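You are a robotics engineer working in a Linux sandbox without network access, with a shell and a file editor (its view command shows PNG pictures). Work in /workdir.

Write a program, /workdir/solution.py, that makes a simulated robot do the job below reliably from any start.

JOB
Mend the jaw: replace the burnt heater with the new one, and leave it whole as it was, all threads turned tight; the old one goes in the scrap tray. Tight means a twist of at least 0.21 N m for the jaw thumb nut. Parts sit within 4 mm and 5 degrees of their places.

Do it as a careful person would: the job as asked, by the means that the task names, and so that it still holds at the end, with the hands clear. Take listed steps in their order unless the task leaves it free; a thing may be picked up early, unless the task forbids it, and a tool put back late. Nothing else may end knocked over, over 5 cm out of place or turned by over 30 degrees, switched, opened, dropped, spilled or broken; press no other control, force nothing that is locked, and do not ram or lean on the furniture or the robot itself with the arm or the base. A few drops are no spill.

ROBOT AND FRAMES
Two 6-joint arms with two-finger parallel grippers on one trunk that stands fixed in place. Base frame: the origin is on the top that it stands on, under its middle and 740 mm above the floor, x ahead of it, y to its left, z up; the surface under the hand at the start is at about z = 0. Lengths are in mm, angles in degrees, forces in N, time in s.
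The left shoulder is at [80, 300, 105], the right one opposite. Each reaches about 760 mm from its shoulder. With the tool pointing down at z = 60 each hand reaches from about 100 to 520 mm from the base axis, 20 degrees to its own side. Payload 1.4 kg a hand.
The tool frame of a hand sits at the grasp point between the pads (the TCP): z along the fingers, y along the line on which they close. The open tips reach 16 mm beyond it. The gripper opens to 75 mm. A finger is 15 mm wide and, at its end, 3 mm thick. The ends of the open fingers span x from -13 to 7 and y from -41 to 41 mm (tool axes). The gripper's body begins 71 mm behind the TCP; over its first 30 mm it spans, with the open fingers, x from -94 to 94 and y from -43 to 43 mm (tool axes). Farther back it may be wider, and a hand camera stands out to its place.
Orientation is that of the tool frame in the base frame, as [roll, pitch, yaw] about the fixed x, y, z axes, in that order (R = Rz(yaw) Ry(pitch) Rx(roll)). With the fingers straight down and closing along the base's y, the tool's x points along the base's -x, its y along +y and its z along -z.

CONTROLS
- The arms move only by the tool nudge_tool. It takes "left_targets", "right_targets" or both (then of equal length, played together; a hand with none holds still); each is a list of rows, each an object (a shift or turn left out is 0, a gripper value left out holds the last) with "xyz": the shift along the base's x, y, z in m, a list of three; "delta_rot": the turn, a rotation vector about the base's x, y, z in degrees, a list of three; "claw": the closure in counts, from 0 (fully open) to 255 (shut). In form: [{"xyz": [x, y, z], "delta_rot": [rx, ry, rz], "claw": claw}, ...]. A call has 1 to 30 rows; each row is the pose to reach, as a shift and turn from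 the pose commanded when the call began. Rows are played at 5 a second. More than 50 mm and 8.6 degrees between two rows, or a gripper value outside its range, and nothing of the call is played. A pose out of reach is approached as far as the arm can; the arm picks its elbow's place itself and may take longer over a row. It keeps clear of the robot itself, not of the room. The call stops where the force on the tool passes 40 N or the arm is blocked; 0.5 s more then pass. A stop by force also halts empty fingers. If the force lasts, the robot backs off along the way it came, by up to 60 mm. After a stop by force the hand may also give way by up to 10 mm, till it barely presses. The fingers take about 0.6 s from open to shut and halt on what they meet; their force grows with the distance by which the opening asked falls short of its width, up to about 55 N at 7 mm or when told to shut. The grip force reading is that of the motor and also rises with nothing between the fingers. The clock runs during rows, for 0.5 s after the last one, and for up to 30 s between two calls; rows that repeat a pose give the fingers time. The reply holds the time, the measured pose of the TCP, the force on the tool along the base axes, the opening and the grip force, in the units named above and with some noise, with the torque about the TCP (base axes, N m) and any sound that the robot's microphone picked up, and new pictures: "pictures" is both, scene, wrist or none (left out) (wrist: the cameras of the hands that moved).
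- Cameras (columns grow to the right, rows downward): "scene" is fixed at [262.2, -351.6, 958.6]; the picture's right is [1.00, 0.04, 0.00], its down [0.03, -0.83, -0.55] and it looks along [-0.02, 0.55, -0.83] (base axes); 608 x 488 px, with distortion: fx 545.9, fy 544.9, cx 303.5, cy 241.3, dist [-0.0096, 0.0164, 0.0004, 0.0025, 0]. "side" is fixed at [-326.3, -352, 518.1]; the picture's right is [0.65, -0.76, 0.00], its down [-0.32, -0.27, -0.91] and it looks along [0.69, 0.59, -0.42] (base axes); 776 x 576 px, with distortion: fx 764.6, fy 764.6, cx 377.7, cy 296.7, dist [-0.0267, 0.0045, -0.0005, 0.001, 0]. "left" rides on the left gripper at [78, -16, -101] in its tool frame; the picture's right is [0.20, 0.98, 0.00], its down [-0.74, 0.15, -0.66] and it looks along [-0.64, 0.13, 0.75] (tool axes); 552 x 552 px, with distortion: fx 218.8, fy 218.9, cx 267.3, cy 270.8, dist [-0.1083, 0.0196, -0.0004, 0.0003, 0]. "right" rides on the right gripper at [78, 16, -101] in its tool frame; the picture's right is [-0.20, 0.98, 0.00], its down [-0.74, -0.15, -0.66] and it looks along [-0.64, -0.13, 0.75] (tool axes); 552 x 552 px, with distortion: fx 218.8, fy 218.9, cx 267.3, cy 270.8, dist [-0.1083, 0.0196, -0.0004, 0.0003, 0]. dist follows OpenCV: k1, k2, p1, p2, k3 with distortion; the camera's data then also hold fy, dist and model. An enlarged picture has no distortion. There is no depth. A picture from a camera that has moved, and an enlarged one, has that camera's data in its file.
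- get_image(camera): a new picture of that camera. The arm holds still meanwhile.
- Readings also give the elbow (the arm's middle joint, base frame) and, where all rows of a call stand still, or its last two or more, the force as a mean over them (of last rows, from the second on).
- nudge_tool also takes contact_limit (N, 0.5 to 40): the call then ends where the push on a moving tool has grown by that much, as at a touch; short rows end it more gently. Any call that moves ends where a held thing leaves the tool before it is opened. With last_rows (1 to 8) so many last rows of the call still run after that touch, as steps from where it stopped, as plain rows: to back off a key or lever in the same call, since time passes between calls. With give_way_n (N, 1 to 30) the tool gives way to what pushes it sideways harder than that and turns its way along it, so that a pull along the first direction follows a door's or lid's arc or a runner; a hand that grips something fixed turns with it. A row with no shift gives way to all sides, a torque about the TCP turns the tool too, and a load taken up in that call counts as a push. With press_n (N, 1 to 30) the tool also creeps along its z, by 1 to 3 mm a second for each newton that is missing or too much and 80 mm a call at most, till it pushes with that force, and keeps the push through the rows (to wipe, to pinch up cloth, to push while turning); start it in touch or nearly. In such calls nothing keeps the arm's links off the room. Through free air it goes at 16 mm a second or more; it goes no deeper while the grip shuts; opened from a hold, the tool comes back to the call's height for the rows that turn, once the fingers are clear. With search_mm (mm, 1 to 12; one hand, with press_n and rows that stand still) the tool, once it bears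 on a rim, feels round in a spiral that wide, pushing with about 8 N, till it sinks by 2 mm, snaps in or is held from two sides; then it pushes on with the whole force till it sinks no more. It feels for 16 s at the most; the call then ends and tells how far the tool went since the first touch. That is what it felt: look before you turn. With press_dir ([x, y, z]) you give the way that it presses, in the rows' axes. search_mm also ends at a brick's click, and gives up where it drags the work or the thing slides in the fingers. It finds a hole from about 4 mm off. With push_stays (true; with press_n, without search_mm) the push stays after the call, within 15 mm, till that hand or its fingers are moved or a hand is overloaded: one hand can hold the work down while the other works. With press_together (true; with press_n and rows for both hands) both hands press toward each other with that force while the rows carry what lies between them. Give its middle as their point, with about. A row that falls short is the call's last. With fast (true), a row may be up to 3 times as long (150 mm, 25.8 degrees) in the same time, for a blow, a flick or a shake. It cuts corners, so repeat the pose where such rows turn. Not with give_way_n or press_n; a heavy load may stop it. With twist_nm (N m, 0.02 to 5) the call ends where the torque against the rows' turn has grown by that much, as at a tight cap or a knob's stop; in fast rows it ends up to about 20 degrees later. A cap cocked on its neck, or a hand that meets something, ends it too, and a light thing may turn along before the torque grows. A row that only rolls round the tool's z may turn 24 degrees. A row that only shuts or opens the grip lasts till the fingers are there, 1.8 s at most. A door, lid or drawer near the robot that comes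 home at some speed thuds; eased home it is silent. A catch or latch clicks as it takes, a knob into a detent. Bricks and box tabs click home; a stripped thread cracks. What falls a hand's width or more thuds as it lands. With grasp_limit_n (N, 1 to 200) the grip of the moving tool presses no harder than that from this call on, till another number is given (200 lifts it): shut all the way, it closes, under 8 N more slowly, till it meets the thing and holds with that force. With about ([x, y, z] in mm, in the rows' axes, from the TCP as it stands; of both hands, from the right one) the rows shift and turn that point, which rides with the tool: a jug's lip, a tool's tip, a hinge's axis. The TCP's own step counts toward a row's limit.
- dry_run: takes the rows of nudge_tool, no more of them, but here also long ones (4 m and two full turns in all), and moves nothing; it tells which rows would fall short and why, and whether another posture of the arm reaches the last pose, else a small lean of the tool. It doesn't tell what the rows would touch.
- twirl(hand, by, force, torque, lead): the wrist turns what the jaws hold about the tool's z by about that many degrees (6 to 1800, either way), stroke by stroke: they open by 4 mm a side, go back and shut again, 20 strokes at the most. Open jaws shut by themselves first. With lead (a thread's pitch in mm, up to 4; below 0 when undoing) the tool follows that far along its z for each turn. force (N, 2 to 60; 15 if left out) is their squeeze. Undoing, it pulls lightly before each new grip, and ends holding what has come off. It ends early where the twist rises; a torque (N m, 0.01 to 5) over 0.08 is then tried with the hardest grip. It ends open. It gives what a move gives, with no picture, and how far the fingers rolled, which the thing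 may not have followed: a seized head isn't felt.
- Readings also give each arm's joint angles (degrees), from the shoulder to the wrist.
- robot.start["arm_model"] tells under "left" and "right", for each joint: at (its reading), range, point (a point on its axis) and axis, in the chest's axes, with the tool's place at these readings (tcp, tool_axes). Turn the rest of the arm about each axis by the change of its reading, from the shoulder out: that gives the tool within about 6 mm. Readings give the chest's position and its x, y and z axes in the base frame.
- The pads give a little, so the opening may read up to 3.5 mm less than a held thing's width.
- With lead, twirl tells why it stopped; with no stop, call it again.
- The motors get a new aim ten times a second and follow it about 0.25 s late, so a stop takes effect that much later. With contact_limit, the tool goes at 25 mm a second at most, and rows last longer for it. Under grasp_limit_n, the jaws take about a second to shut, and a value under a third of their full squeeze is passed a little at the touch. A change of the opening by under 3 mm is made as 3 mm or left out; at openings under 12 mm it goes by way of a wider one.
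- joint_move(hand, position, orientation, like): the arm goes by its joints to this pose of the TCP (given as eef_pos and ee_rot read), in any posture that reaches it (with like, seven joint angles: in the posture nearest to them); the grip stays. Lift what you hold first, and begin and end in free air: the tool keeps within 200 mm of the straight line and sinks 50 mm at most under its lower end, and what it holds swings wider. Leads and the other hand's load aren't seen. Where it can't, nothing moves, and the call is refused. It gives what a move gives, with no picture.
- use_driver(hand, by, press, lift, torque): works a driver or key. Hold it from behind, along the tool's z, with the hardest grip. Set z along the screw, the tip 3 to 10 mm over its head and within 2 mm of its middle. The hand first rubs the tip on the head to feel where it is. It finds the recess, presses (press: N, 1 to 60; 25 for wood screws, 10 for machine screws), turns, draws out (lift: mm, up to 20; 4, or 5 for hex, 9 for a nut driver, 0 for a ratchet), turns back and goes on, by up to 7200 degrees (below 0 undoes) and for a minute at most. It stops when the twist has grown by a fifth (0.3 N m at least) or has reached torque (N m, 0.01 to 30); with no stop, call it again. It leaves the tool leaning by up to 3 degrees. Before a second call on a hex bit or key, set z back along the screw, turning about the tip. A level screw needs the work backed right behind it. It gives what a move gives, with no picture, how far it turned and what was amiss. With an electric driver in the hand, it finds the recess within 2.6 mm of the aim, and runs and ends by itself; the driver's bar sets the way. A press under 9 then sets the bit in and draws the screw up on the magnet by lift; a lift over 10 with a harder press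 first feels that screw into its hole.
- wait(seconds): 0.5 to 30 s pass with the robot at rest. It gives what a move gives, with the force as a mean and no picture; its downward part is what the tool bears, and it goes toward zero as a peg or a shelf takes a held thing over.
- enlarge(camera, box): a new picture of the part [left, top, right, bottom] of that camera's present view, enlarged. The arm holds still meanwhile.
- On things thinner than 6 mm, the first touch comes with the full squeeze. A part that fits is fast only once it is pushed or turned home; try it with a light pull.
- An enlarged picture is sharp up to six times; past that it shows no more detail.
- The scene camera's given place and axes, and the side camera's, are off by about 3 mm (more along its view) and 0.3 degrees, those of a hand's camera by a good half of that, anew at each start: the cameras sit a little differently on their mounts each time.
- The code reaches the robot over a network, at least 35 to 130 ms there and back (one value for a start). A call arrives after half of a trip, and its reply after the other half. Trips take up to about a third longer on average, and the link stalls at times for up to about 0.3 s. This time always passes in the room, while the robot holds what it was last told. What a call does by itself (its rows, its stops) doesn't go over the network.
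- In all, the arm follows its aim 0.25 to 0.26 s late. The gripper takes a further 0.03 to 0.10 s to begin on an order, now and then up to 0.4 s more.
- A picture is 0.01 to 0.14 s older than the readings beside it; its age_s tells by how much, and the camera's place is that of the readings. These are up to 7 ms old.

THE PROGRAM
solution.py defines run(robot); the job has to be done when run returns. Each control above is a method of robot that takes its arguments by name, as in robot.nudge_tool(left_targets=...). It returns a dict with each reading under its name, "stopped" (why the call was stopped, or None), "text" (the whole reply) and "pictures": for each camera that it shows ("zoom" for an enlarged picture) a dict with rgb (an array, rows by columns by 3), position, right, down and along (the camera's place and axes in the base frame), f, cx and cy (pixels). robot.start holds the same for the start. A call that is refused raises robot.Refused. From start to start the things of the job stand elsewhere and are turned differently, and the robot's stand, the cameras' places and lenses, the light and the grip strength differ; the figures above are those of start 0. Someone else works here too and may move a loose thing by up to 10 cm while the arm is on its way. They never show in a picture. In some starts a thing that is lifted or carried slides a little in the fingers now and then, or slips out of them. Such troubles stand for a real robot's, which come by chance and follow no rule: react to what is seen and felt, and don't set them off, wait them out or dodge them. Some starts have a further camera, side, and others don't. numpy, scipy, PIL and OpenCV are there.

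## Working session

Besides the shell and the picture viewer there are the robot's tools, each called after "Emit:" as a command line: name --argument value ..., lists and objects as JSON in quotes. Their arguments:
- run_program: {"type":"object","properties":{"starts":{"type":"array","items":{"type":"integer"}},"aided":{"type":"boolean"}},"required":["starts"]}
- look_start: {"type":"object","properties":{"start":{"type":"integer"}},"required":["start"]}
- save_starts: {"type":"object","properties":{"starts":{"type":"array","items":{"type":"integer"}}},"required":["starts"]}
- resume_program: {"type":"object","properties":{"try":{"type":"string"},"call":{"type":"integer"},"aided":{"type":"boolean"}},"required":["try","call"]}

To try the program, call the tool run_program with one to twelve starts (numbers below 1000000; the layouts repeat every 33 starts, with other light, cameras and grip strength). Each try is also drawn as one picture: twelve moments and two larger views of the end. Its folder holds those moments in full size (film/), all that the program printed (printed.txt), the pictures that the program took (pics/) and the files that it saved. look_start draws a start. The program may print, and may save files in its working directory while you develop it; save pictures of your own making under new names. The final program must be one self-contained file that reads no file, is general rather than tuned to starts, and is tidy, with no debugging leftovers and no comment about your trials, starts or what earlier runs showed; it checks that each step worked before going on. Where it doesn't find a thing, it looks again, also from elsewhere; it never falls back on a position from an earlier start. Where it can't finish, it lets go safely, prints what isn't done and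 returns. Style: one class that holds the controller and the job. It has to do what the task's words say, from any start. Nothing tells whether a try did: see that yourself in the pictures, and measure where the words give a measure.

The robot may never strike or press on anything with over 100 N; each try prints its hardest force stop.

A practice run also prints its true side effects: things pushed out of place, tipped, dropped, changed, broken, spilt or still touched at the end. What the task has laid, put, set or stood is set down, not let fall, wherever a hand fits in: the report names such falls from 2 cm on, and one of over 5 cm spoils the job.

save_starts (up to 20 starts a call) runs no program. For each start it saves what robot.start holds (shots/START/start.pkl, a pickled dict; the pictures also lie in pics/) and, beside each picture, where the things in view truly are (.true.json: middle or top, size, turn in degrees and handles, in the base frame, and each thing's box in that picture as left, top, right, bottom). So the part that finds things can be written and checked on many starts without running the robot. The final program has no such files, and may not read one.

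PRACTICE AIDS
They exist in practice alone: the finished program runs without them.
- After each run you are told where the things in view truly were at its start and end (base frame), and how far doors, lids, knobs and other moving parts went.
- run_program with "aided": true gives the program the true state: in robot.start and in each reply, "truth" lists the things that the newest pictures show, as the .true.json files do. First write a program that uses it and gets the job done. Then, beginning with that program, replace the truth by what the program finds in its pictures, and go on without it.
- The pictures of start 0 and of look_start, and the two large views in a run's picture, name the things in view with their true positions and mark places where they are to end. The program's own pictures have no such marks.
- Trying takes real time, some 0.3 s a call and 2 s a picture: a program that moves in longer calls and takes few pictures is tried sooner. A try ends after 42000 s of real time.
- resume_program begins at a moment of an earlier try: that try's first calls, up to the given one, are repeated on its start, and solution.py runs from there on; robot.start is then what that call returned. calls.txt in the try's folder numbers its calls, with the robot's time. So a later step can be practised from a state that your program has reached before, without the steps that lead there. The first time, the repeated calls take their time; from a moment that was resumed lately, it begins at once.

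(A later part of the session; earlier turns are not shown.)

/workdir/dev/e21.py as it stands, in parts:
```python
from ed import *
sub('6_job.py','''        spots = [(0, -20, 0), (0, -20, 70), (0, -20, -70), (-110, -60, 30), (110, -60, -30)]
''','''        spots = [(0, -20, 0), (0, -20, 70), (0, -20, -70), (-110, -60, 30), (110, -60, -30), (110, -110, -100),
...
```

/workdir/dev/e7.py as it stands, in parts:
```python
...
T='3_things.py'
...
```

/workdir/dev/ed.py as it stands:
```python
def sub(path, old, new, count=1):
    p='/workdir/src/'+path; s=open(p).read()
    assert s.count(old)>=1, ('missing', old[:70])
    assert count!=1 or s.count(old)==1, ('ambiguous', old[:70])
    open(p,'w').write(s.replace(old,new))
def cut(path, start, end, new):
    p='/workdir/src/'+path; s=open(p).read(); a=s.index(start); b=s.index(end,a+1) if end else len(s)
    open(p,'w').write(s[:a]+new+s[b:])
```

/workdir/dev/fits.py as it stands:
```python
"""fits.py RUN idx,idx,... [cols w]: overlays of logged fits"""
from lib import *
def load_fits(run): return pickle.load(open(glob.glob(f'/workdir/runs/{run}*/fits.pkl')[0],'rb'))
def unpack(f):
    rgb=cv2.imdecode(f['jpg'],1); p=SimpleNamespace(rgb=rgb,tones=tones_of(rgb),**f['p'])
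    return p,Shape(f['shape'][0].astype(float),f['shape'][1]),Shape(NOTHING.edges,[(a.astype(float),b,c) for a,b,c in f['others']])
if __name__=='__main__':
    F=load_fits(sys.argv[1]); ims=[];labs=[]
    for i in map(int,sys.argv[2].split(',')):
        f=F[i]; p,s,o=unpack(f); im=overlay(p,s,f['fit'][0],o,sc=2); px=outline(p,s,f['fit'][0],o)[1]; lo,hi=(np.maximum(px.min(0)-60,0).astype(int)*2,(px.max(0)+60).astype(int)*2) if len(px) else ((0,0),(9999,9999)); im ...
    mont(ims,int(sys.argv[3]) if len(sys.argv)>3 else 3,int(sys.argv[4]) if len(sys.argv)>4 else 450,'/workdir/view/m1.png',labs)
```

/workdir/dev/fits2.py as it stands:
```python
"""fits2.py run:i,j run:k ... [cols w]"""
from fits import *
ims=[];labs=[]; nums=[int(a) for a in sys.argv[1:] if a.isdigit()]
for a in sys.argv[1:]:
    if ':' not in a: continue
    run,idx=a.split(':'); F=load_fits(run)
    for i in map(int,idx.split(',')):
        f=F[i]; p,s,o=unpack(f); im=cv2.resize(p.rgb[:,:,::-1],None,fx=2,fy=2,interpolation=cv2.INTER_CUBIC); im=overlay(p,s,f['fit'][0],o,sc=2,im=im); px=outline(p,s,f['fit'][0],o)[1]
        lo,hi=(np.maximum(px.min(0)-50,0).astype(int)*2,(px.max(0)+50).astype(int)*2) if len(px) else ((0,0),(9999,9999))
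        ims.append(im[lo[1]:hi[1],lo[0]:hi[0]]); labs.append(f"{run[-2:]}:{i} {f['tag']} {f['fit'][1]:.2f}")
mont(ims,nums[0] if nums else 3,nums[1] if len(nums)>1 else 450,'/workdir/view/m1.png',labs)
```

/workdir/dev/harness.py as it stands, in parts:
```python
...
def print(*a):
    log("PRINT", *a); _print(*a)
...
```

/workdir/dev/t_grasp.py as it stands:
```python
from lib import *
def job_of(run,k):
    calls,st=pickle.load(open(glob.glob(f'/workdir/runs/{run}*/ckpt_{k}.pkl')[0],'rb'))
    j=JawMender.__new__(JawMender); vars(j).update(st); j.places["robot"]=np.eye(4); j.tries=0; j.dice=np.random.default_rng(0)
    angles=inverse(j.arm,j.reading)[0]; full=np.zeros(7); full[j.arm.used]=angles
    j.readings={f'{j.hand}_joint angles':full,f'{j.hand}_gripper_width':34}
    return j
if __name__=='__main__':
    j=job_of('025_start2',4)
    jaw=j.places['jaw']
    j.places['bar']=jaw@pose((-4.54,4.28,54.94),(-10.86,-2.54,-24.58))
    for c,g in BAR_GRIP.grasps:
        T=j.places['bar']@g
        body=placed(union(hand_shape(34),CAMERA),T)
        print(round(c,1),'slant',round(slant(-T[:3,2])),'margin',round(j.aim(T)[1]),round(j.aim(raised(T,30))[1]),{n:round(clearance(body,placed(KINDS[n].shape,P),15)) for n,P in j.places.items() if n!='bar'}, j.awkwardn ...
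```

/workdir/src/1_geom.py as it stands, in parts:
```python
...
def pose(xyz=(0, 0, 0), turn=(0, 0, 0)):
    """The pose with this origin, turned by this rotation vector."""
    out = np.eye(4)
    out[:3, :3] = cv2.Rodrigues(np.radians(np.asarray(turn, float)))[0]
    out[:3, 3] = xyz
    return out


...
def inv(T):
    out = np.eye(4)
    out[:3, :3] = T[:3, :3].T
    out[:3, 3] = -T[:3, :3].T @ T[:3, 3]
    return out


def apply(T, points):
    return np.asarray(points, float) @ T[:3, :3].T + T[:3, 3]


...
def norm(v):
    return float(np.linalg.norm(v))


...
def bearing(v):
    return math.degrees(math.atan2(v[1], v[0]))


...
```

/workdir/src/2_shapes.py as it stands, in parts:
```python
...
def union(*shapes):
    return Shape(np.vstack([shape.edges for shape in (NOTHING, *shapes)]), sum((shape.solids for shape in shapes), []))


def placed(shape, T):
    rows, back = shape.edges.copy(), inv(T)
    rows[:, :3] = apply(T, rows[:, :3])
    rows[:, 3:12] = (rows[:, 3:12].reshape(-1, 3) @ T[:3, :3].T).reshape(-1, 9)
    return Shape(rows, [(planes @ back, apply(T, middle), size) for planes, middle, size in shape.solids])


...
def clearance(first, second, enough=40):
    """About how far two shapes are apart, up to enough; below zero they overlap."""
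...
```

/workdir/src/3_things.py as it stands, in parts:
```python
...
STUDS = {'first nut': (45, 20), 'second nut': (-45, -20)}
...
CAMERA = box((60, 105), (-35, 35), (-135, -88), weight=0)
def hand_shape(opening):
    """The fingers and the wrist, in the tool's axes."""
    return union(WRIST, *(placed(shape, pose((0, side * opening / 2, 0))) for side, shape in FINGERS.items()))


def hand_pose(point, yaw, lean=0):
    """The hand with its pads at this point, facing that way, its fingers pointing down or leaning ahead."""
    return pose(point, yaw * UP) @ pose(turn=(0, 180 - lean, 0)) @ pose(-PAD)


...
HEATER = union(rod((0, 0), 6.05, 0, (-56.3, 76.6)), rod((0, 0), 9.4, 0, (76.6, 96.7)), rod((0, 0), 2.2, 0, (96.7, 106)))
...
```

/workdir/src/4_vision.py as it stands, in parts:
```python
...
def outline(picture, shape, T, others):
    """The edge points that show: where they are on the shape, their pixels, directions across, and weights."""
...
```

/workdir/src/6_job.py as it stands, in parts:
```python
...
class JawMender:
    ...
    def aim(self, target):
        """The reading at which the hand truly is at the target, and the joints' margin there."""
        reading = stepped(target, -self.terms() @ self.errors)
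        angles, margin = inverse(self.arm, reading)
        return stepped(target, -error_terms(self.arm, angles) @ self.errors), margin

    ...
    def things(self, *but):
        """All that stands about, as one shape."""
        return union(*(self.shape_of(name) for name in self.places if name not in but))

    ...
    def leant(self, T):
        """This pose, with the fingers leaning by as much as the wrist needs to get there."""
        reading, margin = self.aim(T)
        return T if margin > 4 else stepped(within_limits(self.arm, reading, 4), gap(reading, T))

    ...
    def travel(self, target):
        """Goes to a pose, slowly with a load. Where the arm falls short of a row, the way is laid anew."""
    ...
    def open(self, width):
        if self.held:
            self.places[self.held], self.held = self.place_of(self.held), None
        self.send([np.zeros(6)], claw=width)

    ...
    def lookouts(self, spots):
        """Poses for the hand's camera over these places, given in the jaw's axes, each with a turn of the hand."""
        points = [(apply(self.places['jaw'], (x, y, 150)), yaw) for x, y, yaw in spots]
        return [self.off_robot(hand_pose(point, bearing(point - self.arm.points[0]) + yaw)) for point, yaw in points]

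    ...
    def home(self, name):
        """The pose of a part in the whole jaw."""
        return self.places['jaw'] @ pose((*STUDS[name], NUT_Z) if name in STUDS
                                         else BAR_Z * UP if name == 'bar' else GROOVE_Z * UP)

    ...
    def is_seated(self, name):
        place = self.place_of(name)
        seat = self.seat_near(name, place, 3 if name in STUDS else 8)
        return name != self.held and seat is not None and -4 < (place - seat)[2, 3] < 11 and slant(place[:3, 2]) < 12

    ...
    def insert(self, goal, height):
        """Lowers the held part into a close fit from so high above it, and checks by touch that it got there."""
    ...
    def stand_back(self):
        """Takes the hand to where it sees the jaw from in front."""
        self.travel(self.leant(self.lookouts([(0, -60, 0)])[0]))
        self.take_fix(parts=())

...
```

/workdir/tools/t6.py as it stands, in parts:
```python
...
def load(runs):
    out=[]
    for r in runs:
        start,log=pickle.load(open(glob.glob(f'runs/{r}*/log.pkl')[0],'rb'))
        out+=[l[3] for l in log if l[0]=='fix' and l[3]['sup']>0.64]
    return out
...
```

```bash
cd /workdir && grep -B7 "PRINT the new heater does not" runs/037_start75/trace.txt | grep -v "rows\| > \|way z" | cut -c1-230; echo; grep -B3 "PRINT the burnt heater is not" runs/037_start72/trace.txt | cut -c1-230; echo; grep -h "measure.* False" runs/037_start*/trace.txt | cut -c1-150; echo; grep -c "fix False" runs/037_start*/trace.txt | tr '\n' ' '; echo; grep -E "^==" -A1 runs/037_start68/trace.txt | head -0; for k in 1 2 3 4 5 6 7 8 9; do python3 -c "
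import pickle,sys
sys.path.insert(0,'dev')
print(pickle.load(open('runs/037_start68/ckpt_$k.pkl','rb'))[0],end=' ')"; done
```

```text
  measure new heater True [fit 134 sup 0.59 len 263 d [ 0.52 -0.8   0.11  0.16  0.16 -0.06]] like 1.00 shows 0.99 J [ 0.94 -0.19 49.41 -0.    0.23 -0.06] 
  fix True [fit 135 sup 0.77 len 824 d [-0.04 -1.31 -1.06 -0.    0.11 -0.14]] change [-0.2   0.95  0.75  0.06 -0.13  0.15]
  measure new heater False [fit 136 sup 0.66 len 119 d [36.35  6.41 -0.01 -0.01 -0.01  1.26]] like 0.50 shows 0.56 J [ 0.94 -0.19 49.41 -0.    0.23 -0.06] 
PRINT the new heater does not lie in its groove
--
  fix True [fit 146 sup 0.66 len 701 d [-1.09  1.73  0.22  0.02  0.04  0.15]] change [ 1.   -1.67 -0.15  0.08 -0.13 -0.15]
  measure new heater True [fit 147 sup 0.70 len 277 d [-0.08  0.18  0.04  0.06  0.06  0.15]] like 0.82 shows 0.99 J [-0.18  0.07 49.34  0.    0.08  0.15] 
  fix True [fit 148 sup 0.77 len 829 d [ 0.7  -1.3  -0.88 -0.18 -0.11  0.03]] change [-0.49  0.81  0.81  0.18  0.08 -0.03]
  measure new heater False [fit 149 sup 0.42 len 280 d [-37.11 -18.56  -0.    -0.01  -0.01  -0.11]] like 0.00 shows 1.00 J [-0.18  0.07 49.34  0.    0.08  0.15] 
PRINT the new heater does not lie in its groove

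    1 rows [0. 0. 0. 0. 0. 0.] claw 28  -> #365 t499.2 J[-295.96   -9.81   13.58] z[-19.89  -0.82] yaw -177.5 F[-0.9, 0.2, -0.3] Tz 0.03 w28.3 g0.0
    5 rows [-0.46 -0.04 29.96 -0.    0.    0.  ]   -> #366 t500.8 J[-296.28   -9.69   40.79] z[-19.8   -0.91] yaw -177.5 F[-0.2, 0.3, -1.0] Tz -0.02 w28.3 g0.1
  measure burnt heater False [fit 100 sup 0.23 len 258 d [ 5.78 -2.02  0.01  0.01 -0.01 -1.34]] like 0.07 shows 0.52 J [-296.54   -9.47    4.92   -0.05   -0.21    2.31] 
PRINT the burnt heater is not where it was put

  measure bar False [fit 111 sup 0.20 len 373 d [-12.92  -6.93  -0.39   0.01   0.    -0.36]] like 0.00 shows 0.96 J [   0.34 -166.1    -0.5    -0.36  
  measure bar False [fit 122 sup 0.26 len 463 d [ 5.42 11.42  2.58 -0.04 -0.05 -0.19]] like 0.00 shows 0.81 J [   0.36 -167.25   -1.3    -0.42   -0.63
  measure tray False [fit 131 sup 0.51 len 211 d [ 3.23  2.71  0.32  0.01  0.01 -1.65]] like 1.00 shows 0.64 J [-273.49   -5.46    0.     -0.     -0. 
  measure first nut False [fit 189 sup 0.03 len 175 d [-2.02 -6.32 -0.05  0.72  0.11 -0.62]] like 0.00 shows 1.00 J [  91.86 -116.53   -0.07    0.16  
  measure first nut False [fit 199 sup 0.18 len 208 d [ 7.95 -2.18 -0.89  0.4  -0.01 -0.62]] like 0.30 shows 1.00 J [ 161.18 -195.18   20.18  -25.25 -
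  measure new heater False [fit 101 sup 0.53 len 187 d [ 0.45 -0.64  0.05  0.08  0.08 -0.11]] like 0.40 shows 0.60 J [ 4.34  0.22 74.03  0.25  0.14  0
  measure new heater False [fit 102 sup 0.51 len 177 d [-0.51  0.34  0.01  0.01  0.01 -0.04]] like 0.40 shows 0.60 J [ 4.27  0.15 74.03  0.25  0.14  0
  measure tray False [fit 84 sup 0.43 len 182 d [-13.13 -16.4    0.07   0.01   0.01  -1.45]] like 0.89 shows 0.58 J [-271.66   -7.13    0.      0.    
  measure burnt heater False [fit 100 sup 0.23 len 258 d [ 5.78 -2.02  0.01  0.01 -0.01 -1.34]] like 0.07 shows 0.52 J [-296.54   -9.47    4.92   -0.0
  measure second nut False [fit 140 sup 0.02 len 165 d [-18.56   3.68   0.11  -0.12  -0.06   0.05]] like 0.00 shows 0.96 J [-88.82 -91.69  -0.     0.3
  measure second nut False [fit 146 sup 0.31 len 215 d [-11.26  10.53   2.18   1.89   1.92  -0.97]] like 1.00 shows 1.00 J [-105.76 -115.75   23.43   
  measure first nut False [fit 125 sup 0.61 len 182 d [-0.02 -0.71  0.23  0.89 -0.48 -0.3 ]] like 0.50 shows 0.96 J [ 104.63 -133.64   41.06  134.06  
  measure first nut False [fit 126 sup 0.62 len 180 d [-0.04 -0.63  0.36  0.87 -0.46 -0.27]] like 0.50 shows 0.95 J [ 104.63 -133.64   41.16  134.06  
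  measure first nut False [fit 127 sup 0.32 len 211 d [-5.37 -0.7   1.74 -1.33  0.78  3.86]] like 0.30 shows 1.00 J [ 102.42 -135.21   22.04  133.02  
  measure new heater False [fit 136 sup 0.66 len 119 d [36.35  6.41 -0.01 -0.01 -0.01  1.26]] like 0.50 shows 0.56 J [ 0.94 -0.19 49.41 -0.    0.23 -0
  measure new heater False [fit 149 sup 0.42 len 280 d [-37.11 -18.56  -0.    -0.01  -0.01  -0.11]] like 0.00 shows 1.00 J [-0.18  0.07 49.34  0.    0

runs/037_start57/trace.txt:0 runs/037_start65/trace.txt:0 runs/037_start66/trace.txt:0 runs/037_start67/trace.txt:0 runs/037_start68/trace.txt:0 runs/037_start69/trace.txt:0 runs/037_start70/trace.txt:1 runs/037_start71/trace.txt:0 runs/037_start72/trace.txt:1 runs/037_start73/trace.txt:0 runs/037_start74/trace.txt:0 runs/037_start75/trace.txt:0 
128 255 377 408 439 487 521 647 767 
```

```bash
cd /workdir && cat > dev/t_marg.py <<'E'
import glob,re,sys,numpy as np,collections
np.set_printoptions(precision=2,suppress=True,linewidth=200)
D=collections.defaultdict(list)
for f in sorted(glob.glob(f'runs/{sys.argv[1]}_start*/trace.txt')):
    ctx=''
    for l in open(f):
        m=re.match(r' > (straddle|let_go|pick|hold_over|seek|insert|travel)',l)
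        if m and m.group(1)!='travel': ctx=m.group(1)
        m=re.match(r'  measure (.*?) (True|False) \[fit (\d+) sup ([\d.]+) len (\d+) d \[(.*?)\]\] like ([\d.]+) shows ([\d.]+) J \[(.*?)\]',l)
        if m:
            J=np.array(m.group(9).split(),float); name=m.group(1)
            off=np.hypot(*(J[:2]-{'first nut':(45,20),'second nut':(-45,-20)}.get(name,(0,0))))
            D[ctx,name[-6:] if 'nut' not in name else 'nut'].append((float(m.group(4)),float(m.group(7)),float(m.group(8)),off,f[9:16],m.group(3)))
        m=re.match(r'  fix (True|False) \[fit (\d+) sup ([\d.]+) len (\d+).*change \[(.*?)\]',l)
        if m: D[ctx,'fix'].append((float(m.group(3)),float(m.group(4)),0,np.linalg.norm(np.array(m.group(5).split(),float)[:3]),f[9:16],m.group(2)))
for k,v in sorted(D.items()):
    a=np.array([x[:4] for x in v])
    print(k,len(v),'sup',np.quantile(a[:,0],[0,.01,.1,.5]),'like',np.quantile(a[:,1],[0,.01,.1]),'off',np.quantile(a[:,3],[.5,.99,1]) if k[0]=='straddle' else '', sorted(v)[0][4:])
E
python3 dev/t_marg.py 037
```

```text
('', 'fix') 32 sup [0.69 0.69 0.72 0.76] like [549.   550.55 562.1 ] off  ('start69', '29')
('hold_over', 'bar') 39 sup [0.72 0.72 0.73 0.78] like [0.75 0.78 0.83] off  ('start57', '119')
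('hold_over', 'fix') 119 sup [0.53 0.55 0.61 0.72] like [365.   368.18 402.4 ] off  ('start66', '139')
('hold_over', 'heater') 46 sup [0.41 0.41 0.46 0.56] like [0.4  0.4  0.67] off  ('start75', '160')
('hold_over', 'nut') 91 sup [0.52 0.52 0.55 0.59] like [0.5 0.5 1. ] off  ('start57', '129')
('let_go', 'bar') 24 sup [0.71 0.71 0.72 0.79] like [1. 1. 1.] off  ('start75', '176')
('let_go', 'fix') 40 sup [0.61 0.62 0.68 0.77] like [383.   383.78 445.1 ] off  ('start75', '133')
('let_go', 'heater') 40 sup [0.23 0.3  0.51 0.67] like [0.   0.03 0.82] off  ('start72', '100')
('let_go', 'nut') 30 sup [0.18 0.22 0.51 0.59] like [0.3  0.3  0.89] off  ('start70', '199')
('let_go', 'tray') 11 sup [0.62 0.63 0.73 0.88] like [0.86 0.87 0.96] off  ('start70', '168')
('pick', 'bar') 50 sup [0.2  0.23 0.74 0.78] like [0. 0. 1.] off  ('start65', '111')
('pick', 'fix') 57 sup [0.56 0.58 0.67 0.75] like [573.  581.4 616.6] off  ('start74', '123')
('pick', 'heater') 52 sup [0.41 0.41 0.47 0.58] like [0.82 0.82 0.87] off  ('start66', '105')
('pick', 'nut') 66 sup [0.02 0.03 0.57 0.6 ] like [0.   0.   0.95] off  ('start73', '140')
('pick', 'rest') 24 sup [0.59 0.6  0.64 0.68] like [0.8  0.8  0.81] off  ('start75', '123')
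('pick', 'tray') 12 sup [0.43 0.44 0.54 0.86] like [0.89 0.9  1.  ] off  ('start72', '84')
('seek', 'fix') 11 sup [0.66 0.66 0.67 0.7 ] like [362.  372.4 466. ] off  ('start74', '128')
('seek', 'heater') 4 sup [0.56 0.56 0.57 0.6 ] like [1. 1. 1.] off  ('start66', '126')
('straddle', 'bar') 12 sup [0.77 0.77 0.77 0.82] like [0.83 0.83 0.86] off [0.5  0.82 0.82] ('start70', '265')
('straddle', 'fix') 598 sup [0.51 0.52 0.6  0.69] like [408.   415.94 566.  ] off [0.72 2.73 3.94] ('start66', '159')
('straddle', 'nut') 596 sup [0.48 0.51 0.57 0.63] like [0.9 0.9 0.9] off [0.46 2.28 2.79] ('start72', '20')
```

```bash
cd /workdir/dev && grep -h "measure new heater" ../runs/037_start75/trace.txt | tail -2 | cut -c1-150; grep -h -A1 "PRINT\|measure new heater" ../runs/037_start*/trace.txt >/dev/null; for s in 57 65 66 67 68 69 70 71 72 73 74; do awk '/^== 6/{print last; exit} /measure new heater/{last=$0}' ../runs/037_start$s/trace.txt | cut -c1-135; done; python3 fits2.py 037_start75:136,149 2 640
```

```text
  measure new heater True [fit 164 sup 0.61 len 273 d [ 0.96 -0.89  0.11  0.16  0.16  0.  ]] like 0.91 shows 0.99 J [ 1.31  0.05 49.41 -0.    0.23  0.
  measure new heater True [fit 166 sup 0.48 len 120 d [-0.71 -0.63 -0.01 -0.01 -0.01 -1.14]] like 1.00 shows 0.65 J [ 1.25 -0.9  49.4   0.    0.21 -1.
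  measure new heater True [fit 115 sup 0.71 len 143 d [ 0.84 -0.32  0.04  0.05  0.05  0.02]] like 1.00 shows 0.73 J [ 0.51  0.2  49.3  
  measure new heater True [fit 110 sup 0.59 len 268 d [-0.15 -0.68 -0.02 -0.03  0.02 -0.3 ]] like 1.00 shows 0.97 J [ 0.61  0.22 49.26 
  measure new heater True [fit 121 sup 0.53 len 267 d [-0.39 -0.95 -0.01 -0.02  0.02  0.11]] like 1.00 shows 0.96 J [-0.09  0.2  49.25 
  measure new heater True [fit 114 sup 0.82 len 143 d [-0.02  0.32  0.04  0.05  0.05  0.06]] like 1.00 shows 0.71 J [ 0.62  0.2  49.41 
  measure new heater True [fit 158 sup 0.74 len 153 d [-0.1   0.28  0.05  0.07  0.07  0.1 ]] like 1.00 shows 0.78 J [ 0.57  0.15 49.45 
  measure new heater True [fit 127 sup 0.74 len 174 d [ 0.73 -0.2   0.05  0.07  0.07 -0.15]] like 1.00 shows 0.76 J [ 0.52  0.3  49.28 
  measure new heater True [fit 180 sup 0.79 len 153 d [0.22 0.51 0.03 0.05 0.05 0.27]] like 1.00 shows 0.88 J [ 0.36  0.16 49.44 -0.   
  measure new heater True [fit 108 sup 0.69 len 253 d [ 0.52 -0.1   0.01  0.02  0.02 -0.01]] like 1.00 shows 0.93 J [ 0.12  0.04 49.29 
  measure new heater True [fit 113 sup 0.64 len 163 d [-0.51  0.27 -0.02 -0.03  0.03  0.09]] like 1.00 shows 0.88 J [-0.49 -0.35 49.28 
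  measure new heater True [fit 103 sup 0.68 len 138 d [ 0.68 -0.47  0.01  0.02  0.02 -0.1 ]] like 1.00 shows 0.79 J [ 0.3   0.05 49.27 
  measure new heater True [fit 108 sup 0.60 len 259 d [ 0.13  0.08 -0.02 -0.03  0.03  0.1 ]] like 1.00 shows 0.95 J [-1.17  0.11 49.24 
```

View /workdir/view/m1.png

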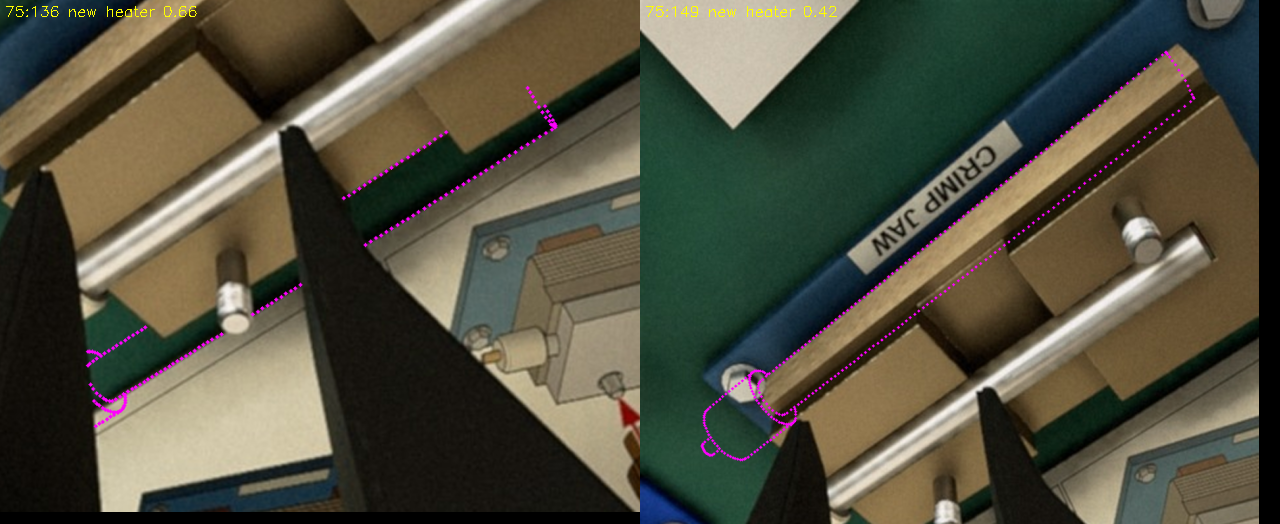

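```bash
cd /workdir/dev && cat > t_view.py <<'E'
from t_grasp import *
for run in ('037_start75','037_start71','037_start70','037_start57','037_start65','037_start72','037_start68'):
    j=job_of(run,6); jaw=j.places['jaw']; out=[]
    others=j.things('new heater')
    def share(T,opening=28):
        lens=j.lenses[j.hand]; lens.pose=T@j.eye@j.mounts[j.hand]
        hand=placed(hand_shape(opening),T)
        n=outline(lens,HEATER,j.home('new heater'),union(others,hand))[3].sum(); full=outline(lens,HEATER,j.home('new heater'),others)[3].sum()
        eye=apply(inv(jaw),lens.pose[:3,3])
        return f"{n/full:.2f} m{j.aim(T)[1]:.0f} c{clearance(placed(union(hand_shape(opening),CAMERA),T),j.things(),80):.0f} a{math.degrees(math.atan2(-eye[1],eye[2]-49)):.0f}"
    out.append(share(j.leant(j.lookouts([(0,-60,0)])[0])))
    for y,z in ((-60,150),(-45,150),(-35,150),(-45,130),(-35,130)):
        out.append(share(j.leant(hand_pose(apply(jaw,(0,y,z)),bearing(jaw[:,1])))))
    print(run[-7:],' | '.join(out))
E
python3 t_view.py
```

```text
start75 0.70 m4 c76 a31 | 0.93 m4 c76 a34 | 1.00 m4 c73 a31 | 1.00 m4 c73 a29 | 0.93 m6 c53 a33 | 0.97 m5 c54 a30
start71 0.95 m4 c76 a27 | 0.92 m4 c76 a33 | 1.00 m4 c73 a31 | 1.00 m4 c73 a29 | 0.93 m8 c53 a33 | 0.97 m7 c54 a31
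start70 0.93 m4 c77 a34 | 0.95 m4 c77 a35 | 1.00 m4 c73 a32 | 1.00 m4 c73 a31 | 0.93 m5 c53 a33 | 0.97 m4 c54 a31
start57 0.68 m4 c76 a31 | 0.92 m4 c76 a33 | 1.00 m4 c73 a31 | 1.00 m4 c73 a29 | 0.93 m8 c53 a33 | 0.97 m7 c54 a31
start65 0.97 m4 c80 a30 | 0.94 m4 c77 a34 | 1.00 m4 c73 a31 | 1.00 m4 c73 a29 | 0.94 m7 c53 a33 | 0.97 m6 c54 a31
start72 0.97 m5 c80 a35 | 0.98 m5 c80 a36 | 1.00 m5 c74 a33 | 1.00 m5 c74 a31 | 0.93 m4 c53 a33 | 0.96 m4 c54 a30
start68 0.77 m4 c77 a33 | 0.95 m4 c77 a34 | 1.00 m4 c73 a32 | 1.00 m4 c73 a30 | 0.93 m5 c53 a33 | 0.97 m4 c54 a31
```

```bash
cd /workdir && for s in 57 65 66 67 68 69 70 71 72 73 74 75; do echo -n "$s: "; awk '/^== 1/{exit} /^ > find /{printf " [%s", $3} /rank/{printf " %s",$2} /picture/{printf " |"} /< found/{printf "]"}' runs/037_start$s/trace.txt; echo; done; sed -n '/PRINT the burnt heater is not/,/^== 5/p' runs/037_start72/trace.txt | grep -v "rows\|way z\|scan" | cut -c1-170 | head -20
```

```text
57:  [jaw | 0.43 | 0.40] | [rest | | | | | 0.42] [tray | 0.22 0.18 0.17 | 0.51]
65:  [jaw | 0.50] | [rest | | 0.39 | | | 0.39] [tray | | 0.46]
66:  [jaw | 0.46] | [rest | 0.51] [tray | | | | | | 0.32 | 0.38 0.35 0.33 |]
67:  [jaw | 0.40 |] | [rest | 0.53] [tray | 0.19 | | 0.21 0.25 | 0.39 0.35 0.34 | 0.36]
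68:  [jaw | 0.41 | 0.35] | [rest | 0.35 | | 0.33 | | | | |] [tray | | | 0.20 | | | 0.39 0.35 0.35 | |]
69:  [jaw | 0.51] | [rest | | 0.44] [tray | | | 0.19 | | 0.38 0.34 | 0.41 0.36 0.35 | | 0.39 0.35 0.33]
70:  [jaw | 0.49] | [rest | | 0.46] [tray | | 0.10 0.10 0.08 | 0.26 0.19 0.15 | | | 0.31 0.19 0.25 | | | | | | 0.42 0.37 | |]
71:  [jaw | 0.32 | 0.42] | [rest | | 0.35 | 0.46] [tray | 0.37 0.34 0.32 | 0.54]
72:  [jaw | 0.49] | [rest | 0.47] [tray | | 0.54]
73:  [jaw | 0.44] | [rest | 0.50] [tray | | | 0.17 0.09 | | 0.45]
74:  [jaw | 0.48] | [rest | 0.50] [tray | 0.27 | | | | | 0.37 | 0.45]
75:  [jaw | 0.39 | 0.43] | [rest | 0.42 | | | 0.42 0.25 |] [tray | 0.40 0.34 | 0.29 0.27 0.25 0.20 | 0.07 | 0.40 0.34 0.33 | 0.29 0.27 0.25]
PRINT the burnt heater is not where it was put
 > recover burnt heater
 > seek burnt heater
 > find burnt heater 320
 > travel
  fix False  change [0. 0. 0. 0. 0. 0.]
   picture left 373
     cand True fit 101 sup 0.71 len 264 like 1.00 shows 0.61 J[-265.  -19.    6.] yaw 1 slant 3
     rank 0.52
 < found J[-265.  -19.    6.] yaw 1 slant 3
== 5 persist lay_in new heater
```

```bash
cd /workdir && cat > dev/e22.py <<'E'
from ed import *
sub('6_job.py','''        """Takes the hand to where it sees the jaw from in front."""
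        self.travel(self.leant(self.lookouts([(0, -60, 0)])[0]))
''','''        """Takes the hand to where it sees the jaw squarely from in front, with no finger in the way."""
        jaw = self.places['jaw']
        self.travel(self.leant(hand_pose(apply(jaw, (0, -40, 150)), bearing(jaw[:, 1]))))
''')
sub('6_job.py','''3 if name in STUDS else 8)''','''4.5 if name in STUDS else 8)''')
E
cd dev && python3 e22.py && cd .. && ./mk all
```

```text
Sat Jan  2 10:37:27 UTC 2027
```

Emit:
run_program --starts '[76,77,78,79,80,81,83,84,85,86,87,88]' --aided false

```text
start 76: the program ran to its end; ended at 962 s after 723 calls; force stops 0; side effects: none; picture: runs/038_start76/film.png
truly, at the start (base frame, mm): new heater middle [520.0, -323.0, 26.0], turned 45.0 degrees; clamp bar middle [357.0, -138.0, 65.0], turned -45.0 degrees; jaw thumb nut middle [311.0, -120.0, 79.0], turned -45.0 degrees; jaw thumb nut middle [403.0, -156.0, 79.0], turned -45.0 degrees; burnt heater middle [375.0, -156.0, 50.0], turned 56.0 degrees; scrap tray top [159.0, 46.0, 4.0], turned -43.0 degrees; leaflet middle [614.0, -22.0, 133.0], turned -49.0 degrees; scrap tray middle [159.0, 46.0, 18.0], turned -43.0 degrees
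truly, at the end (base frame, mm): new heater middle [375.0, -156.0, 50.0], turned 45.0 degrees; clamp bar middle [358.0, -138.0, 65.0], turned -45.0 degrees; jaw thumb nut middle [311.0, -120.0, 79.0], turned 79.0 degrees; jaw thumb nut middle [403.0, -156.0, 79.0], turned 88.0 degrees; burnt heater middle [159.0, 50.0, 12.0], turned -121.0 degrees; scrap tray top [159.0, 46.0, 4.0], turned -43.0 degrees; scrap tray middle [159.0, 46.0, 18.0], turned -43.0 degrees; leaflet middle [614.0, -22.0, 133.0], turned -49.0 degrees
leaflet foot 164.0
first nut: twist 0.03 N m
first nut: twist 0.04 N m
first nut: twist 0.42 N m
second nut: twist 0.02 N m
second nut: twist 0.48 N m
The jaw is mended.
all done
calls 723 pics 205 clock 961.8 real 1026

start 77: the program ran to its end; ended at 936 s after 737 calls; force stops 0; side effects: none; picture: runs/038_start77/film.png
truly, at the start (base frame, mm): new heater middle [520.0, -323.0, 26.0], turned 45.0 degrees; clamp bar middle [357.0, -138.0, 65.0], turned -45.0 degrees; jaw thumb nut middle [311.0, -120.0, 79.0], turned -45.0 degrees; jaw thumb nut middle [403.0, -156.0, 79.0], turned -45.0 degrees; burnt heater middle [375.0, -156.0, 50.0], turned 56.0 degrees; scrap tray top [159.0, 46.0, 4.0], turned -43.0 degrees; leaflet middle [566.0, 11.0, 133.0], turned -46.0 degrees; scrap tray middle [159.0, 46.0, 18.0], turned -43.0 degrees
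truly, at the end (base frame, mm): new heater middle [375.0, -156.0, 50.0], turned 45.0 degrees; clamp bar middle [357.0, -138.0, 65.0], turned -45.0 degrees; jaw thumb nut middle [311.0, -120.0, 79.0], turned 84.0 degrees; jaw thumb nut middle [403.0, -156.0, 79.0], turned 91.0 degrees; burnt heater middle [162.0, 49.0, 12.0], turned -130.0 degrees; scrap tray top [159.0, 46.0, 4.0], turned -43.0 degrees; leaflet middle [566.0, 11.0, 133.0], turned -46.0 degrees; scrap tray middle [159.0, 46.0, 18.0], turned -43.0 degrees
leaflet foot 151.99999999999994
first nut: twist 0.04 N m
first nut: twist 0.04 N m
first nut: twist 0.49 N m
second nut: twist 0.42 N m
The jaw is mended.
all done
calls 737 pics 213 clock 935.8 real 1010

start 78: the program ran to its end; ended at 990 s after 727 calls; force stops 0; side effects: none; picture: runs/038_start78/film.png
truly, at the start (base frame, mm): new heater middle [556.0, -429.0, 26.0], turned 45.0 degrees; clamp bar middle [392.0, -244.0, 65.0], turned -45.0 degrees; jaw thumb nut middle [346.0, -226.0, 79.0], turned -45.0 degrees; jaw thumb nut middle [438.0, -262.0, 79.0], turned -45.0 degrees; burnt heater middle [411.0, -262.0, 50.0], turned 56.0 degrees; scrap tray top [194.0, -60.0, 4.0], turned -43.0 degrees; leaflet middle [618.0, -116.0, 133.0], turned -41.0 degrees; scrap tray middle [194.0, -60.0, 18.0], turned -43.0 degrees
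truly, at the end (base frame, mm): new heater middle [410.0, -262.0, 50.0], turned 45.0 degrees; clamp bar middle [392.0, -244.0, 65.0], turned -45.0 degrees; jaw thumb nut middle [346.0, -226.0, 79.0], turned 76.0 degrees; jaw thumb nut middle [438.0, -262.0, 79.0], turned 86.0 degrees; burnt heater middle [195.0, -57.0, 12.0], turned -137.0 degrees; scrap tray top [194.0, -60.0, 4.0], turned -43.0 degrees; leaflet middle [618.0, -116.0, 133.0], turned -41.0 degrees; scrap tray middle [194.0, -60.0, 18.0], turned -43.0 degrees
leaflet foot 140.0
first nut: twist 0.04 N m
first nut: twist 0.04 N m
first nut: twist 0.03 N m
first nut: twist 0.41 N m
second nut: twist 0.06 N m
second nut: twist 0.06 N m
second nut: twist 0.04 N m
second nut: twist 0.02 N m
second nut: twist 0.39 N m
The jaw is mended.
all done
calls 727 pics 186 clock 989.4 real 1028

start 79: the program ran to its end; ended at 942 s after 741 calls; force stops 0; side effects: none; picture: runs/038_start79/film.png
truly, at the start (base frame, mm): new heater middle [172.0, 45.0, 26.0], turned -45.0 degrees; clamp bar middle [357.0, 209.0, 65.0], turned -135.0 degrees; jaw thumb nut middle [375.0, 255.0, 79.0], turned -135.0 degrees; jaw thumb nut middle [339.0, 163.0, 79.0], turned -135.0 degrees; burnt heater middle [339.0, 190.0, 50.0], turned -34.0 degrees; scrap tray top [541.0, 407.0, 4.0], turned -133.0 degrees; scrap tray middle [541.0, 407.0, 18.0], turned -133.0 degrees; leaflet middle [531.0, 8.0, 133.0], turned -131.0 degrees
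truly, at the end (base frame, mm): new heater middle [339.0, 191.0, 50.0], turned -45.0 degrees; clamp bar middle [358.0, 208.0, 65.0], turned -135.0 degrees; jaw thumb nut middle [375.0, 255.0, 79.0], turned -7.0 degrees; jaw thumb nut middle [339.0, 163.0, 79.0], turned 10.0 degrees; burnt heater middle [543.0, 407.0, 12.0], turned 146.0 degrees; scrap tray top [541.0, 407.0, 4.0], turned -133.0 degrees; leaflet middle [531.0, 8.0, 133.0], turned -131.0 degrees; scrap tray middle [541.0, 407.0, 18.0], turned -133.0 degrees
leaflet foot 160.0
first nut: twist 0.04 N m
first nut: twist 0.41 N m
second nut: twist 0.38 N m
The jaw is mended.
all done
calls 741 pics 207 clock 941.7 real 1010

start 80: the program ran to its end; ended at 927 s after 699 calls; force stops 0; side effects: none; picture: runs/038_start80/film.png
truly, at the start (base frame, mm): new heater middle [520.0, -323.0, 26.0], turned 45.0 degrees; clamp bar middle [357.0, -138.0, 65.0], turned -45.0 degrees; jaw thumb nut middle [311.0, -120.0, 79.0], turned -45.0 degrees; jaw thumb nut middle [403.0, -156.0, 79.0], turned -45.0 degrees; burnt heater middle [375.0, -156.0, 50.0], turned 56.0 degrees; scrap tray top [159.0, 46.0, 4.0], turned -43.0 degrees; leaflet middle [438.0, 43.0, 133.0], turned -48.0 degrees; scrap tray middle [159.0, 46.0, 18.0], turned -43.0 degrees
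truly, at the end (base frame, mm): new heater middle [376.0, -157.0, 50.0], turned 45.0 degrees; clamp bar middle [357.0, -138.0, 65.0], turned -45.0 degrees; jaw thumb nut middle [311.0, -120.0, 79.0], turned 75.0 degrees; jaw thumb nut middle [403.0, -156.0, 79.0], turned 81.0 degrees; burnt heater middle [157.0, 42.0, 12.0], turned 43.0 degrees; scrap tray top [159.0, 46.0, 4.0], turned -43.0 degrees; leaflet middle [438.0, 43.0, 133.0], turned -48.0 degrees; scrap tray middle [159.0, 46.0, 18.0], turned -43.0 degrees
leaflet foot 80.0
first nut: twist 0.06 N m
first nut: twist 0.52 N m
second nut: twist 0.03 N m
second nut: twist 0.49 N m
The jaw is mended.
all done
calls 699 pics 171 clock 926.5 real 937

start 81: the program ran to its end; ended at 921 s after 727 calls; force stops 0; side effects: none; picture: runs/038_start81/film.png
truly, at the start (base frame, mm): new heater middle [520.0, -323.0, 26.0], turned 45.0 degrees; clamp bar middle [357.0, -138.0, 65.0], turned -45.0 degrees; jaw thumb nut middle [311.0, -120.0, 79.0], turned -45.0 degrees; jaw thumb nut middle [403.0, -156.0, 79.0], turned -45.0 degrees; burnt heater middle [375.0, -156.0, 50.0], turned 56.0 degrees; scrap tray top [159.0, 46.0, 4.0], turned -43.0 degrees; leaflet middle [572.0, -13.0, 133.0], turned -27.0 degrees; scrap tray middle [159.0, 46.0, 18.0], turned -43.0 degrees
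truly, at the end (base frame, mm): new heater middle [375.0, -156.0, 50.0], turned 45.0 degrees; clamp bar middle [357.0, -137.0, 65.0], turned -45.0 degrees; jaw thumb nut middle [311.0, -120.0, 79.0], turned 78.0 degrees; jaw thumb nut middle [403.0, -156.0, 79.0], turned 88.0 degrees; burnt heater middle [162.0, 46.0, 12.0], turned -121.0 degrees; scrap tray top [159.0, 46.0, 4.0], turned -43.0 degrees; leaflet middle [572.0, -13.0, 133.0], turned -27.0 degrees; scrap tray middle [159.0, 46.0, 18.0], turned -43.0 degrees
leaflet foot 92.0
first nut: twist 0.02 N m
first nut: twist 0.03 N m
first nut: twist 0.46 N m
the second nut slipped from the fingers
second nut: twist 0.01 N m
second nut: twist 0.46 N m
The jaw is mended.
all done
calls 727 pics 188 clock 920.6 real 974

start 83: the program ran to its end; ended at 931 s after 712 calls; force stops 0; side effects: none; picture: runs/038_start83/film.png
truly, at the start (base frame, mm): new heater middle [556.0, -359.0, 26.0], turned 45.0 degrees; clamp bar middle [392.0, -173.0, 65.0], turned -45.0 degrees; jaw thumb nut middle [346.0, -156.0, 79.0], turned -45.0 degrees; jaw thumb nut middle [438.0, -191.0, 79.0], turned -45.0 degrees; burnt heater middle [411.0, -192.0, 50.0], turned 56.0 degrees; scrap tray top [194.0, 11.0, 4.0], turned -43.0 degrees; leaflet middle [607.0, 9.0, 133.0], turned -52.0 degrees; scrap tray middle [194.0, 11.0, 18.0], turned -43.0 degrees
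truly, at the end (base frame, mm): new heater middle [410.0, -191.0, 50.0], turned 45.0 degrees; clamp bar middle [393.0, -173.0, 65.0], turned -45.0 degrees; jaw thumb nut middle [346.0, -156.0, 79.0], turned 83.0 degrees; jaw thumb nut middle [438.0, -191.0, 79.0], turned 93.0 degrees; burnt heater middle [196.0, 8.0, 12.0], turned 43.0 degrees; scrap tray top [195.0, 11.0, 4.0], turned -43.0 degrees; scrap tray middle [195.0, 11.0, 18.0], turned -43.0 degrees; leaflet middle [607.0, 9.0, 133.0], turned -52.0 degrees
leaflet foot 164.00000000000006
first nut: twist 0.03 N m
first nut: twist 0.45 N m
second nut: twist 0.43 N m
The jaw is mended.
all done
calls 712 pics 192 clock 930.6 real 987

start 84: the program ran to its end; ended at 1045 s after 757 calls; force stops 0; side effects: none; picture: runs/038_start84/film.png
truly, at the start (base frame, mm): new heater middle [485.0, -288.0, 26.0], turned 45.0 degrees; clamp bar middle [322.0, -103.0, 65.0], turned -45.0 degrees; jaw thumb nut middle [276.0, -85.0, 79.0], turned -45.0 degrees; jaw thumb nut middle [368.0, -120.0, 79.0], turned -45.0 degrees; burnt heater middle [340.0, -121.0, 50.0], turned 56.0 degrees; scrap tray top [124.0, 81.0, 4.0], turned -43.0 degrees; leaflet middle [558.0, 1.0, 133.0], turned -41.0 degrees; scrap tray middle [124.0, 81.0, 18.0], turned -43.0 degrees
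truly, at the end (base frame, mm): new heater middle [339.0, -120.0, 50.0], turned 45.0 degrees; clamp bar middle [322.0, -102.0, 65.0], turned -45.0 degrees; jaw thumb nut middle [276.0, -85.0, 79.0], turned 75.0 degrees; jaw thumb nut middle [368.0, -120.0, 79.0], turned -10.0 degrees; burnt heater middle [125.0, 83.0, 12.0], turned 43.0 degrees; scrap tray top [126.0, 84.0, 4.0], turned -44.0 degrees; leaflet middle [558.0, 1.0, 133.0], turned -41.0 degrees; scrap tray middle [126.0, 84.0, 18.0], turned -44.0 degrees
leaflet foot 132.0
the first nut is not where it was
the first nut is not where it was put
first nut: twist 0.05 N m
first nut: twist 0.05 N m
first nut: twist 0.03 N m
first nut: twist 0.47 N m
second nut: twist 0.00 N m
second nut: twist 0.07 N m
second nut: twist 0.51 N m
The jaw is mended.
all done
calls 757 pics 207 clock 1044.6 real 1097

start 85: the program ran to its end; ended at 892 s after 682 calls; force stops 0; side effects: none; picture: runs/038_start85/film.png
truly, at the start (base frame, mm): new heater middle [520.0, -323.0, 26.0], turned 45.0 degrees; clamp bar middle [357.0, -138.0, 65.0], turned -45.0 degrees; jaw thumb nut middle [311.0, -120.0, 79.0], turned -45.0 degrees; jaw thumb nut middle [403.0, -156.0, 79.0], turned -45.0 degrees; burnt heater middle [375.0, -156.0, 50.0], turned 56.0 degrees; scrap tray top [159.0, 46.0, 4.0], turned -43.0 degrees; scrap tray middle [159.0, 46.0, 18.0], turned -43.0 degrees; leaflet middle [521.0, 45.0, 133.0], turned -65.0 degrees
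truly, at the end (base frame, mm): new heater middle [375.0, -156.0, 50.0], turned 45.0 degrees; clamp bar middle [357.0, -138.0, 65.0], turned -45.0 degrees; jaw thumb nut middle [311.0, -120.0, 79.0], turned 75.0 degrees; jaw thumb nut middle [403.0, -156.0, 79.0], turned 87.0 degrees; burnt heater middle [157.0, 45.0, 12.0], turned 43.0 degrees; scrap tray top [160.0, 46.0, 4.0], turned -43.0 degrees; leaflet middle [521.0, 45.0, 133.0], turned -65.0 degrees; scrap tray middle [160.0, 46.0, 18.0], turned -43.0 degrees
leaflet foot 96.00000000000003
first nut: twist 0.03 N m
first nut: twist 0.05 N m
first nut: twist 0.04 N m
first nut: twist 0.48 N m
second nut: twist 0.04 N m
second nut: twist 0.47 N m
The jaw is mended.
all done
calls 682 pics 170 clock 891.9 real 922

start 86: the program ran to its end; ended at 907 s after 708 calls; force stops 0; side effects: none; picture: runs/038_start86/film.png
truly, at the start (base frame, mm): new heater middle [520.0, -323.0, 26.0], turned 45.0 degrees; clamp bar middle [357.0, -138.0, 65.0], turned -45.0 degrees; jaw thumb nut middle [311.0, -120.0, 79.0], turned -45.0 degrees; jaw thumb nut middle [403.0, -156.0, 79.0], turned -45.0 degrees; burnt heater middle [375.0, -156.0, 50.0], turned 56.0 degrees; scrap tray top [159.0, 46.0, 4.0], turned -43.0 degrees; leaflet middle [589.0, -25.0, 133.0], turned -44.0 degrees; scrap tray middle [159.0, 46.0, 18.0], turned -43.0 degrees
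truly, at the end (base frame, mm): new heater middle [375.0, -156.0, 50.0], turned 45.0 degrees; clamp bar middle [357.0, -138.0, 65.0], turned -45.0 degrees; jaw thumb nut middle [311.0, -120.0, 79.0], turned 80.0 degrees; jaw thumb nut middle [403.0, -156.0, 79.0], turned 88.0 degrees; burnt heater middle [166.0, 48.0, 12.0], turned -131.0 degrees; scrap tray top [160.0, 46.0, 4.0], turned -43.0 degrees; leaflet middle [589.0, -25.0, 133.0], turned -44.0 degrees; scrap tray middle [160.0, 46.0, 18.0], turned -43.0 degrees
leaflet foot 144.0
first nut: twist 0.03 N m
first nut: twist 0.04 N m
first nut: twist 0.44 N m
second nut: twist 0.43 N m
The jaw is mended.
all done
calls 708 pics 194 clock 907.0 real 973

start 87: the program ran to its end; ended at 1027 s after 775 calls; force stops 0; side effects: none; picture: runs/038_start87/film.png
truly, at the start (base frame, mm): new heater middle [520.0, -323.0, 26.0], turned 45.0 degrees; clamp bar middle [357.0, -138.0, 65.0], turned -45.0 degrees; jaw thumb nut middle [311.0, -120.0, 79.0], turned -45.0 degrees; jaw thumb nut middle [403.0, -156.0, 79.0], turned -45.0 degrees; burnt heater middle [375.0, -156.0, 50.0], turned 56.0 degrees; scrap tray top [159.0, 46.0, 4.0], turned -43.0 degrees; leaflet middle [570.0, -44.0, 133.0], turned -55.0 degrees; scrap tray middle [159.0, 46.0, 18.0], turned -43.0 degrees
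truly, at the end (base frame, mm): new heater middle [375.0, -156.0, 50.0], turned 45.0 degrees; clamp bar middle [357.0, -138.0, 65.0], turned -45.0 degrees; jaw thumb nut middle [311.0, -120.0, 79.0], turned 78.0 degrees; jaw thumb nut middle [403.0, -156.0, 79.0], turned 87.0 degrees; burnt heater middle [157.0, 40.0, 12.0], turned 45.0 degrees; scrap tray top [159.0, 46.0, 4.0], turned -43.0 degrees; leaflet middle [570.0, -44.0, 133.0], turned -55.0 degrees; scrap tray middle [159.0, 46.0, 18.0], turned -43.0 degrees
leaflet foot 116.00000000000003
first nut: twist 0.04 N m
first nut: twist 0.46 N m
second nut: twist 0.44 N m
The jaw is mended.
all done
calls 775 pics 242 clock 1026.4 real 1083

start 88: the program ran to its end; ended at 936 s after 718 calls; force stops 0; side effects: none; picture: runs/038_start88/film.png
truly, at the start (base frame, mm): new heater middle [172.0, 45.0, 26.0], turned -45.0 degrees; clamp bar middle [357.0, 209.0, 65.0], turned -135.0 degrees; jaw thumb nut middle [375.0, 255.0, 79.0], turned -135.0 degrees; jaw thumb nut middle [339.0, 163.0, 79.0], turned -135.0 degrees; burnt heater middle [339.0, 190.0, 50.0], turned -34.0 degrees; scrap tray top [541.0, 407.0, 4.0], turned -133.0 degrees; scrap tray middle [541.0, 407.0, 18.0], turned -133.0 degrees; leaflet middle [570.0, 82.0, 133.0], turned -124.0 degrees
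truly, at the end (base frame, mm): new heater middle [339.0, 191.0, 50.0], turned -45.0 degrees; clamp bar middle [357.0, 208.0, 65.0], turned -135.0 degrees; jaw thumb nut middle [375.0, 255.0, 79.0], turned -18.0 degrees; jaw thumb nut middle [339.0, 163.0, 79.0], turned -6.0 degrees; burnt heater middle [543.0, 409.0, 12.0], turned -48.0 degrees; scrap tray top [541.0, 407.0, 4.0], turned -133.0 degrees; leaflet middle [570.0, 82.0, 133.0], turned -124.0 degrees; scrap tray middle [541.0, 407.0, 18.0], turned -133.0 degrees
leaflet foot 132.00000000000003
first nut: twist 0.04 N m
first nut: twist 0.06 N m
first nut: twist 0.49 N m
second nut: twist 0.07 N m
second nut: twist 0.46 N m
The jaw is mended.
all done
calls 718 pics 201 clock 936.2 real 1006
```

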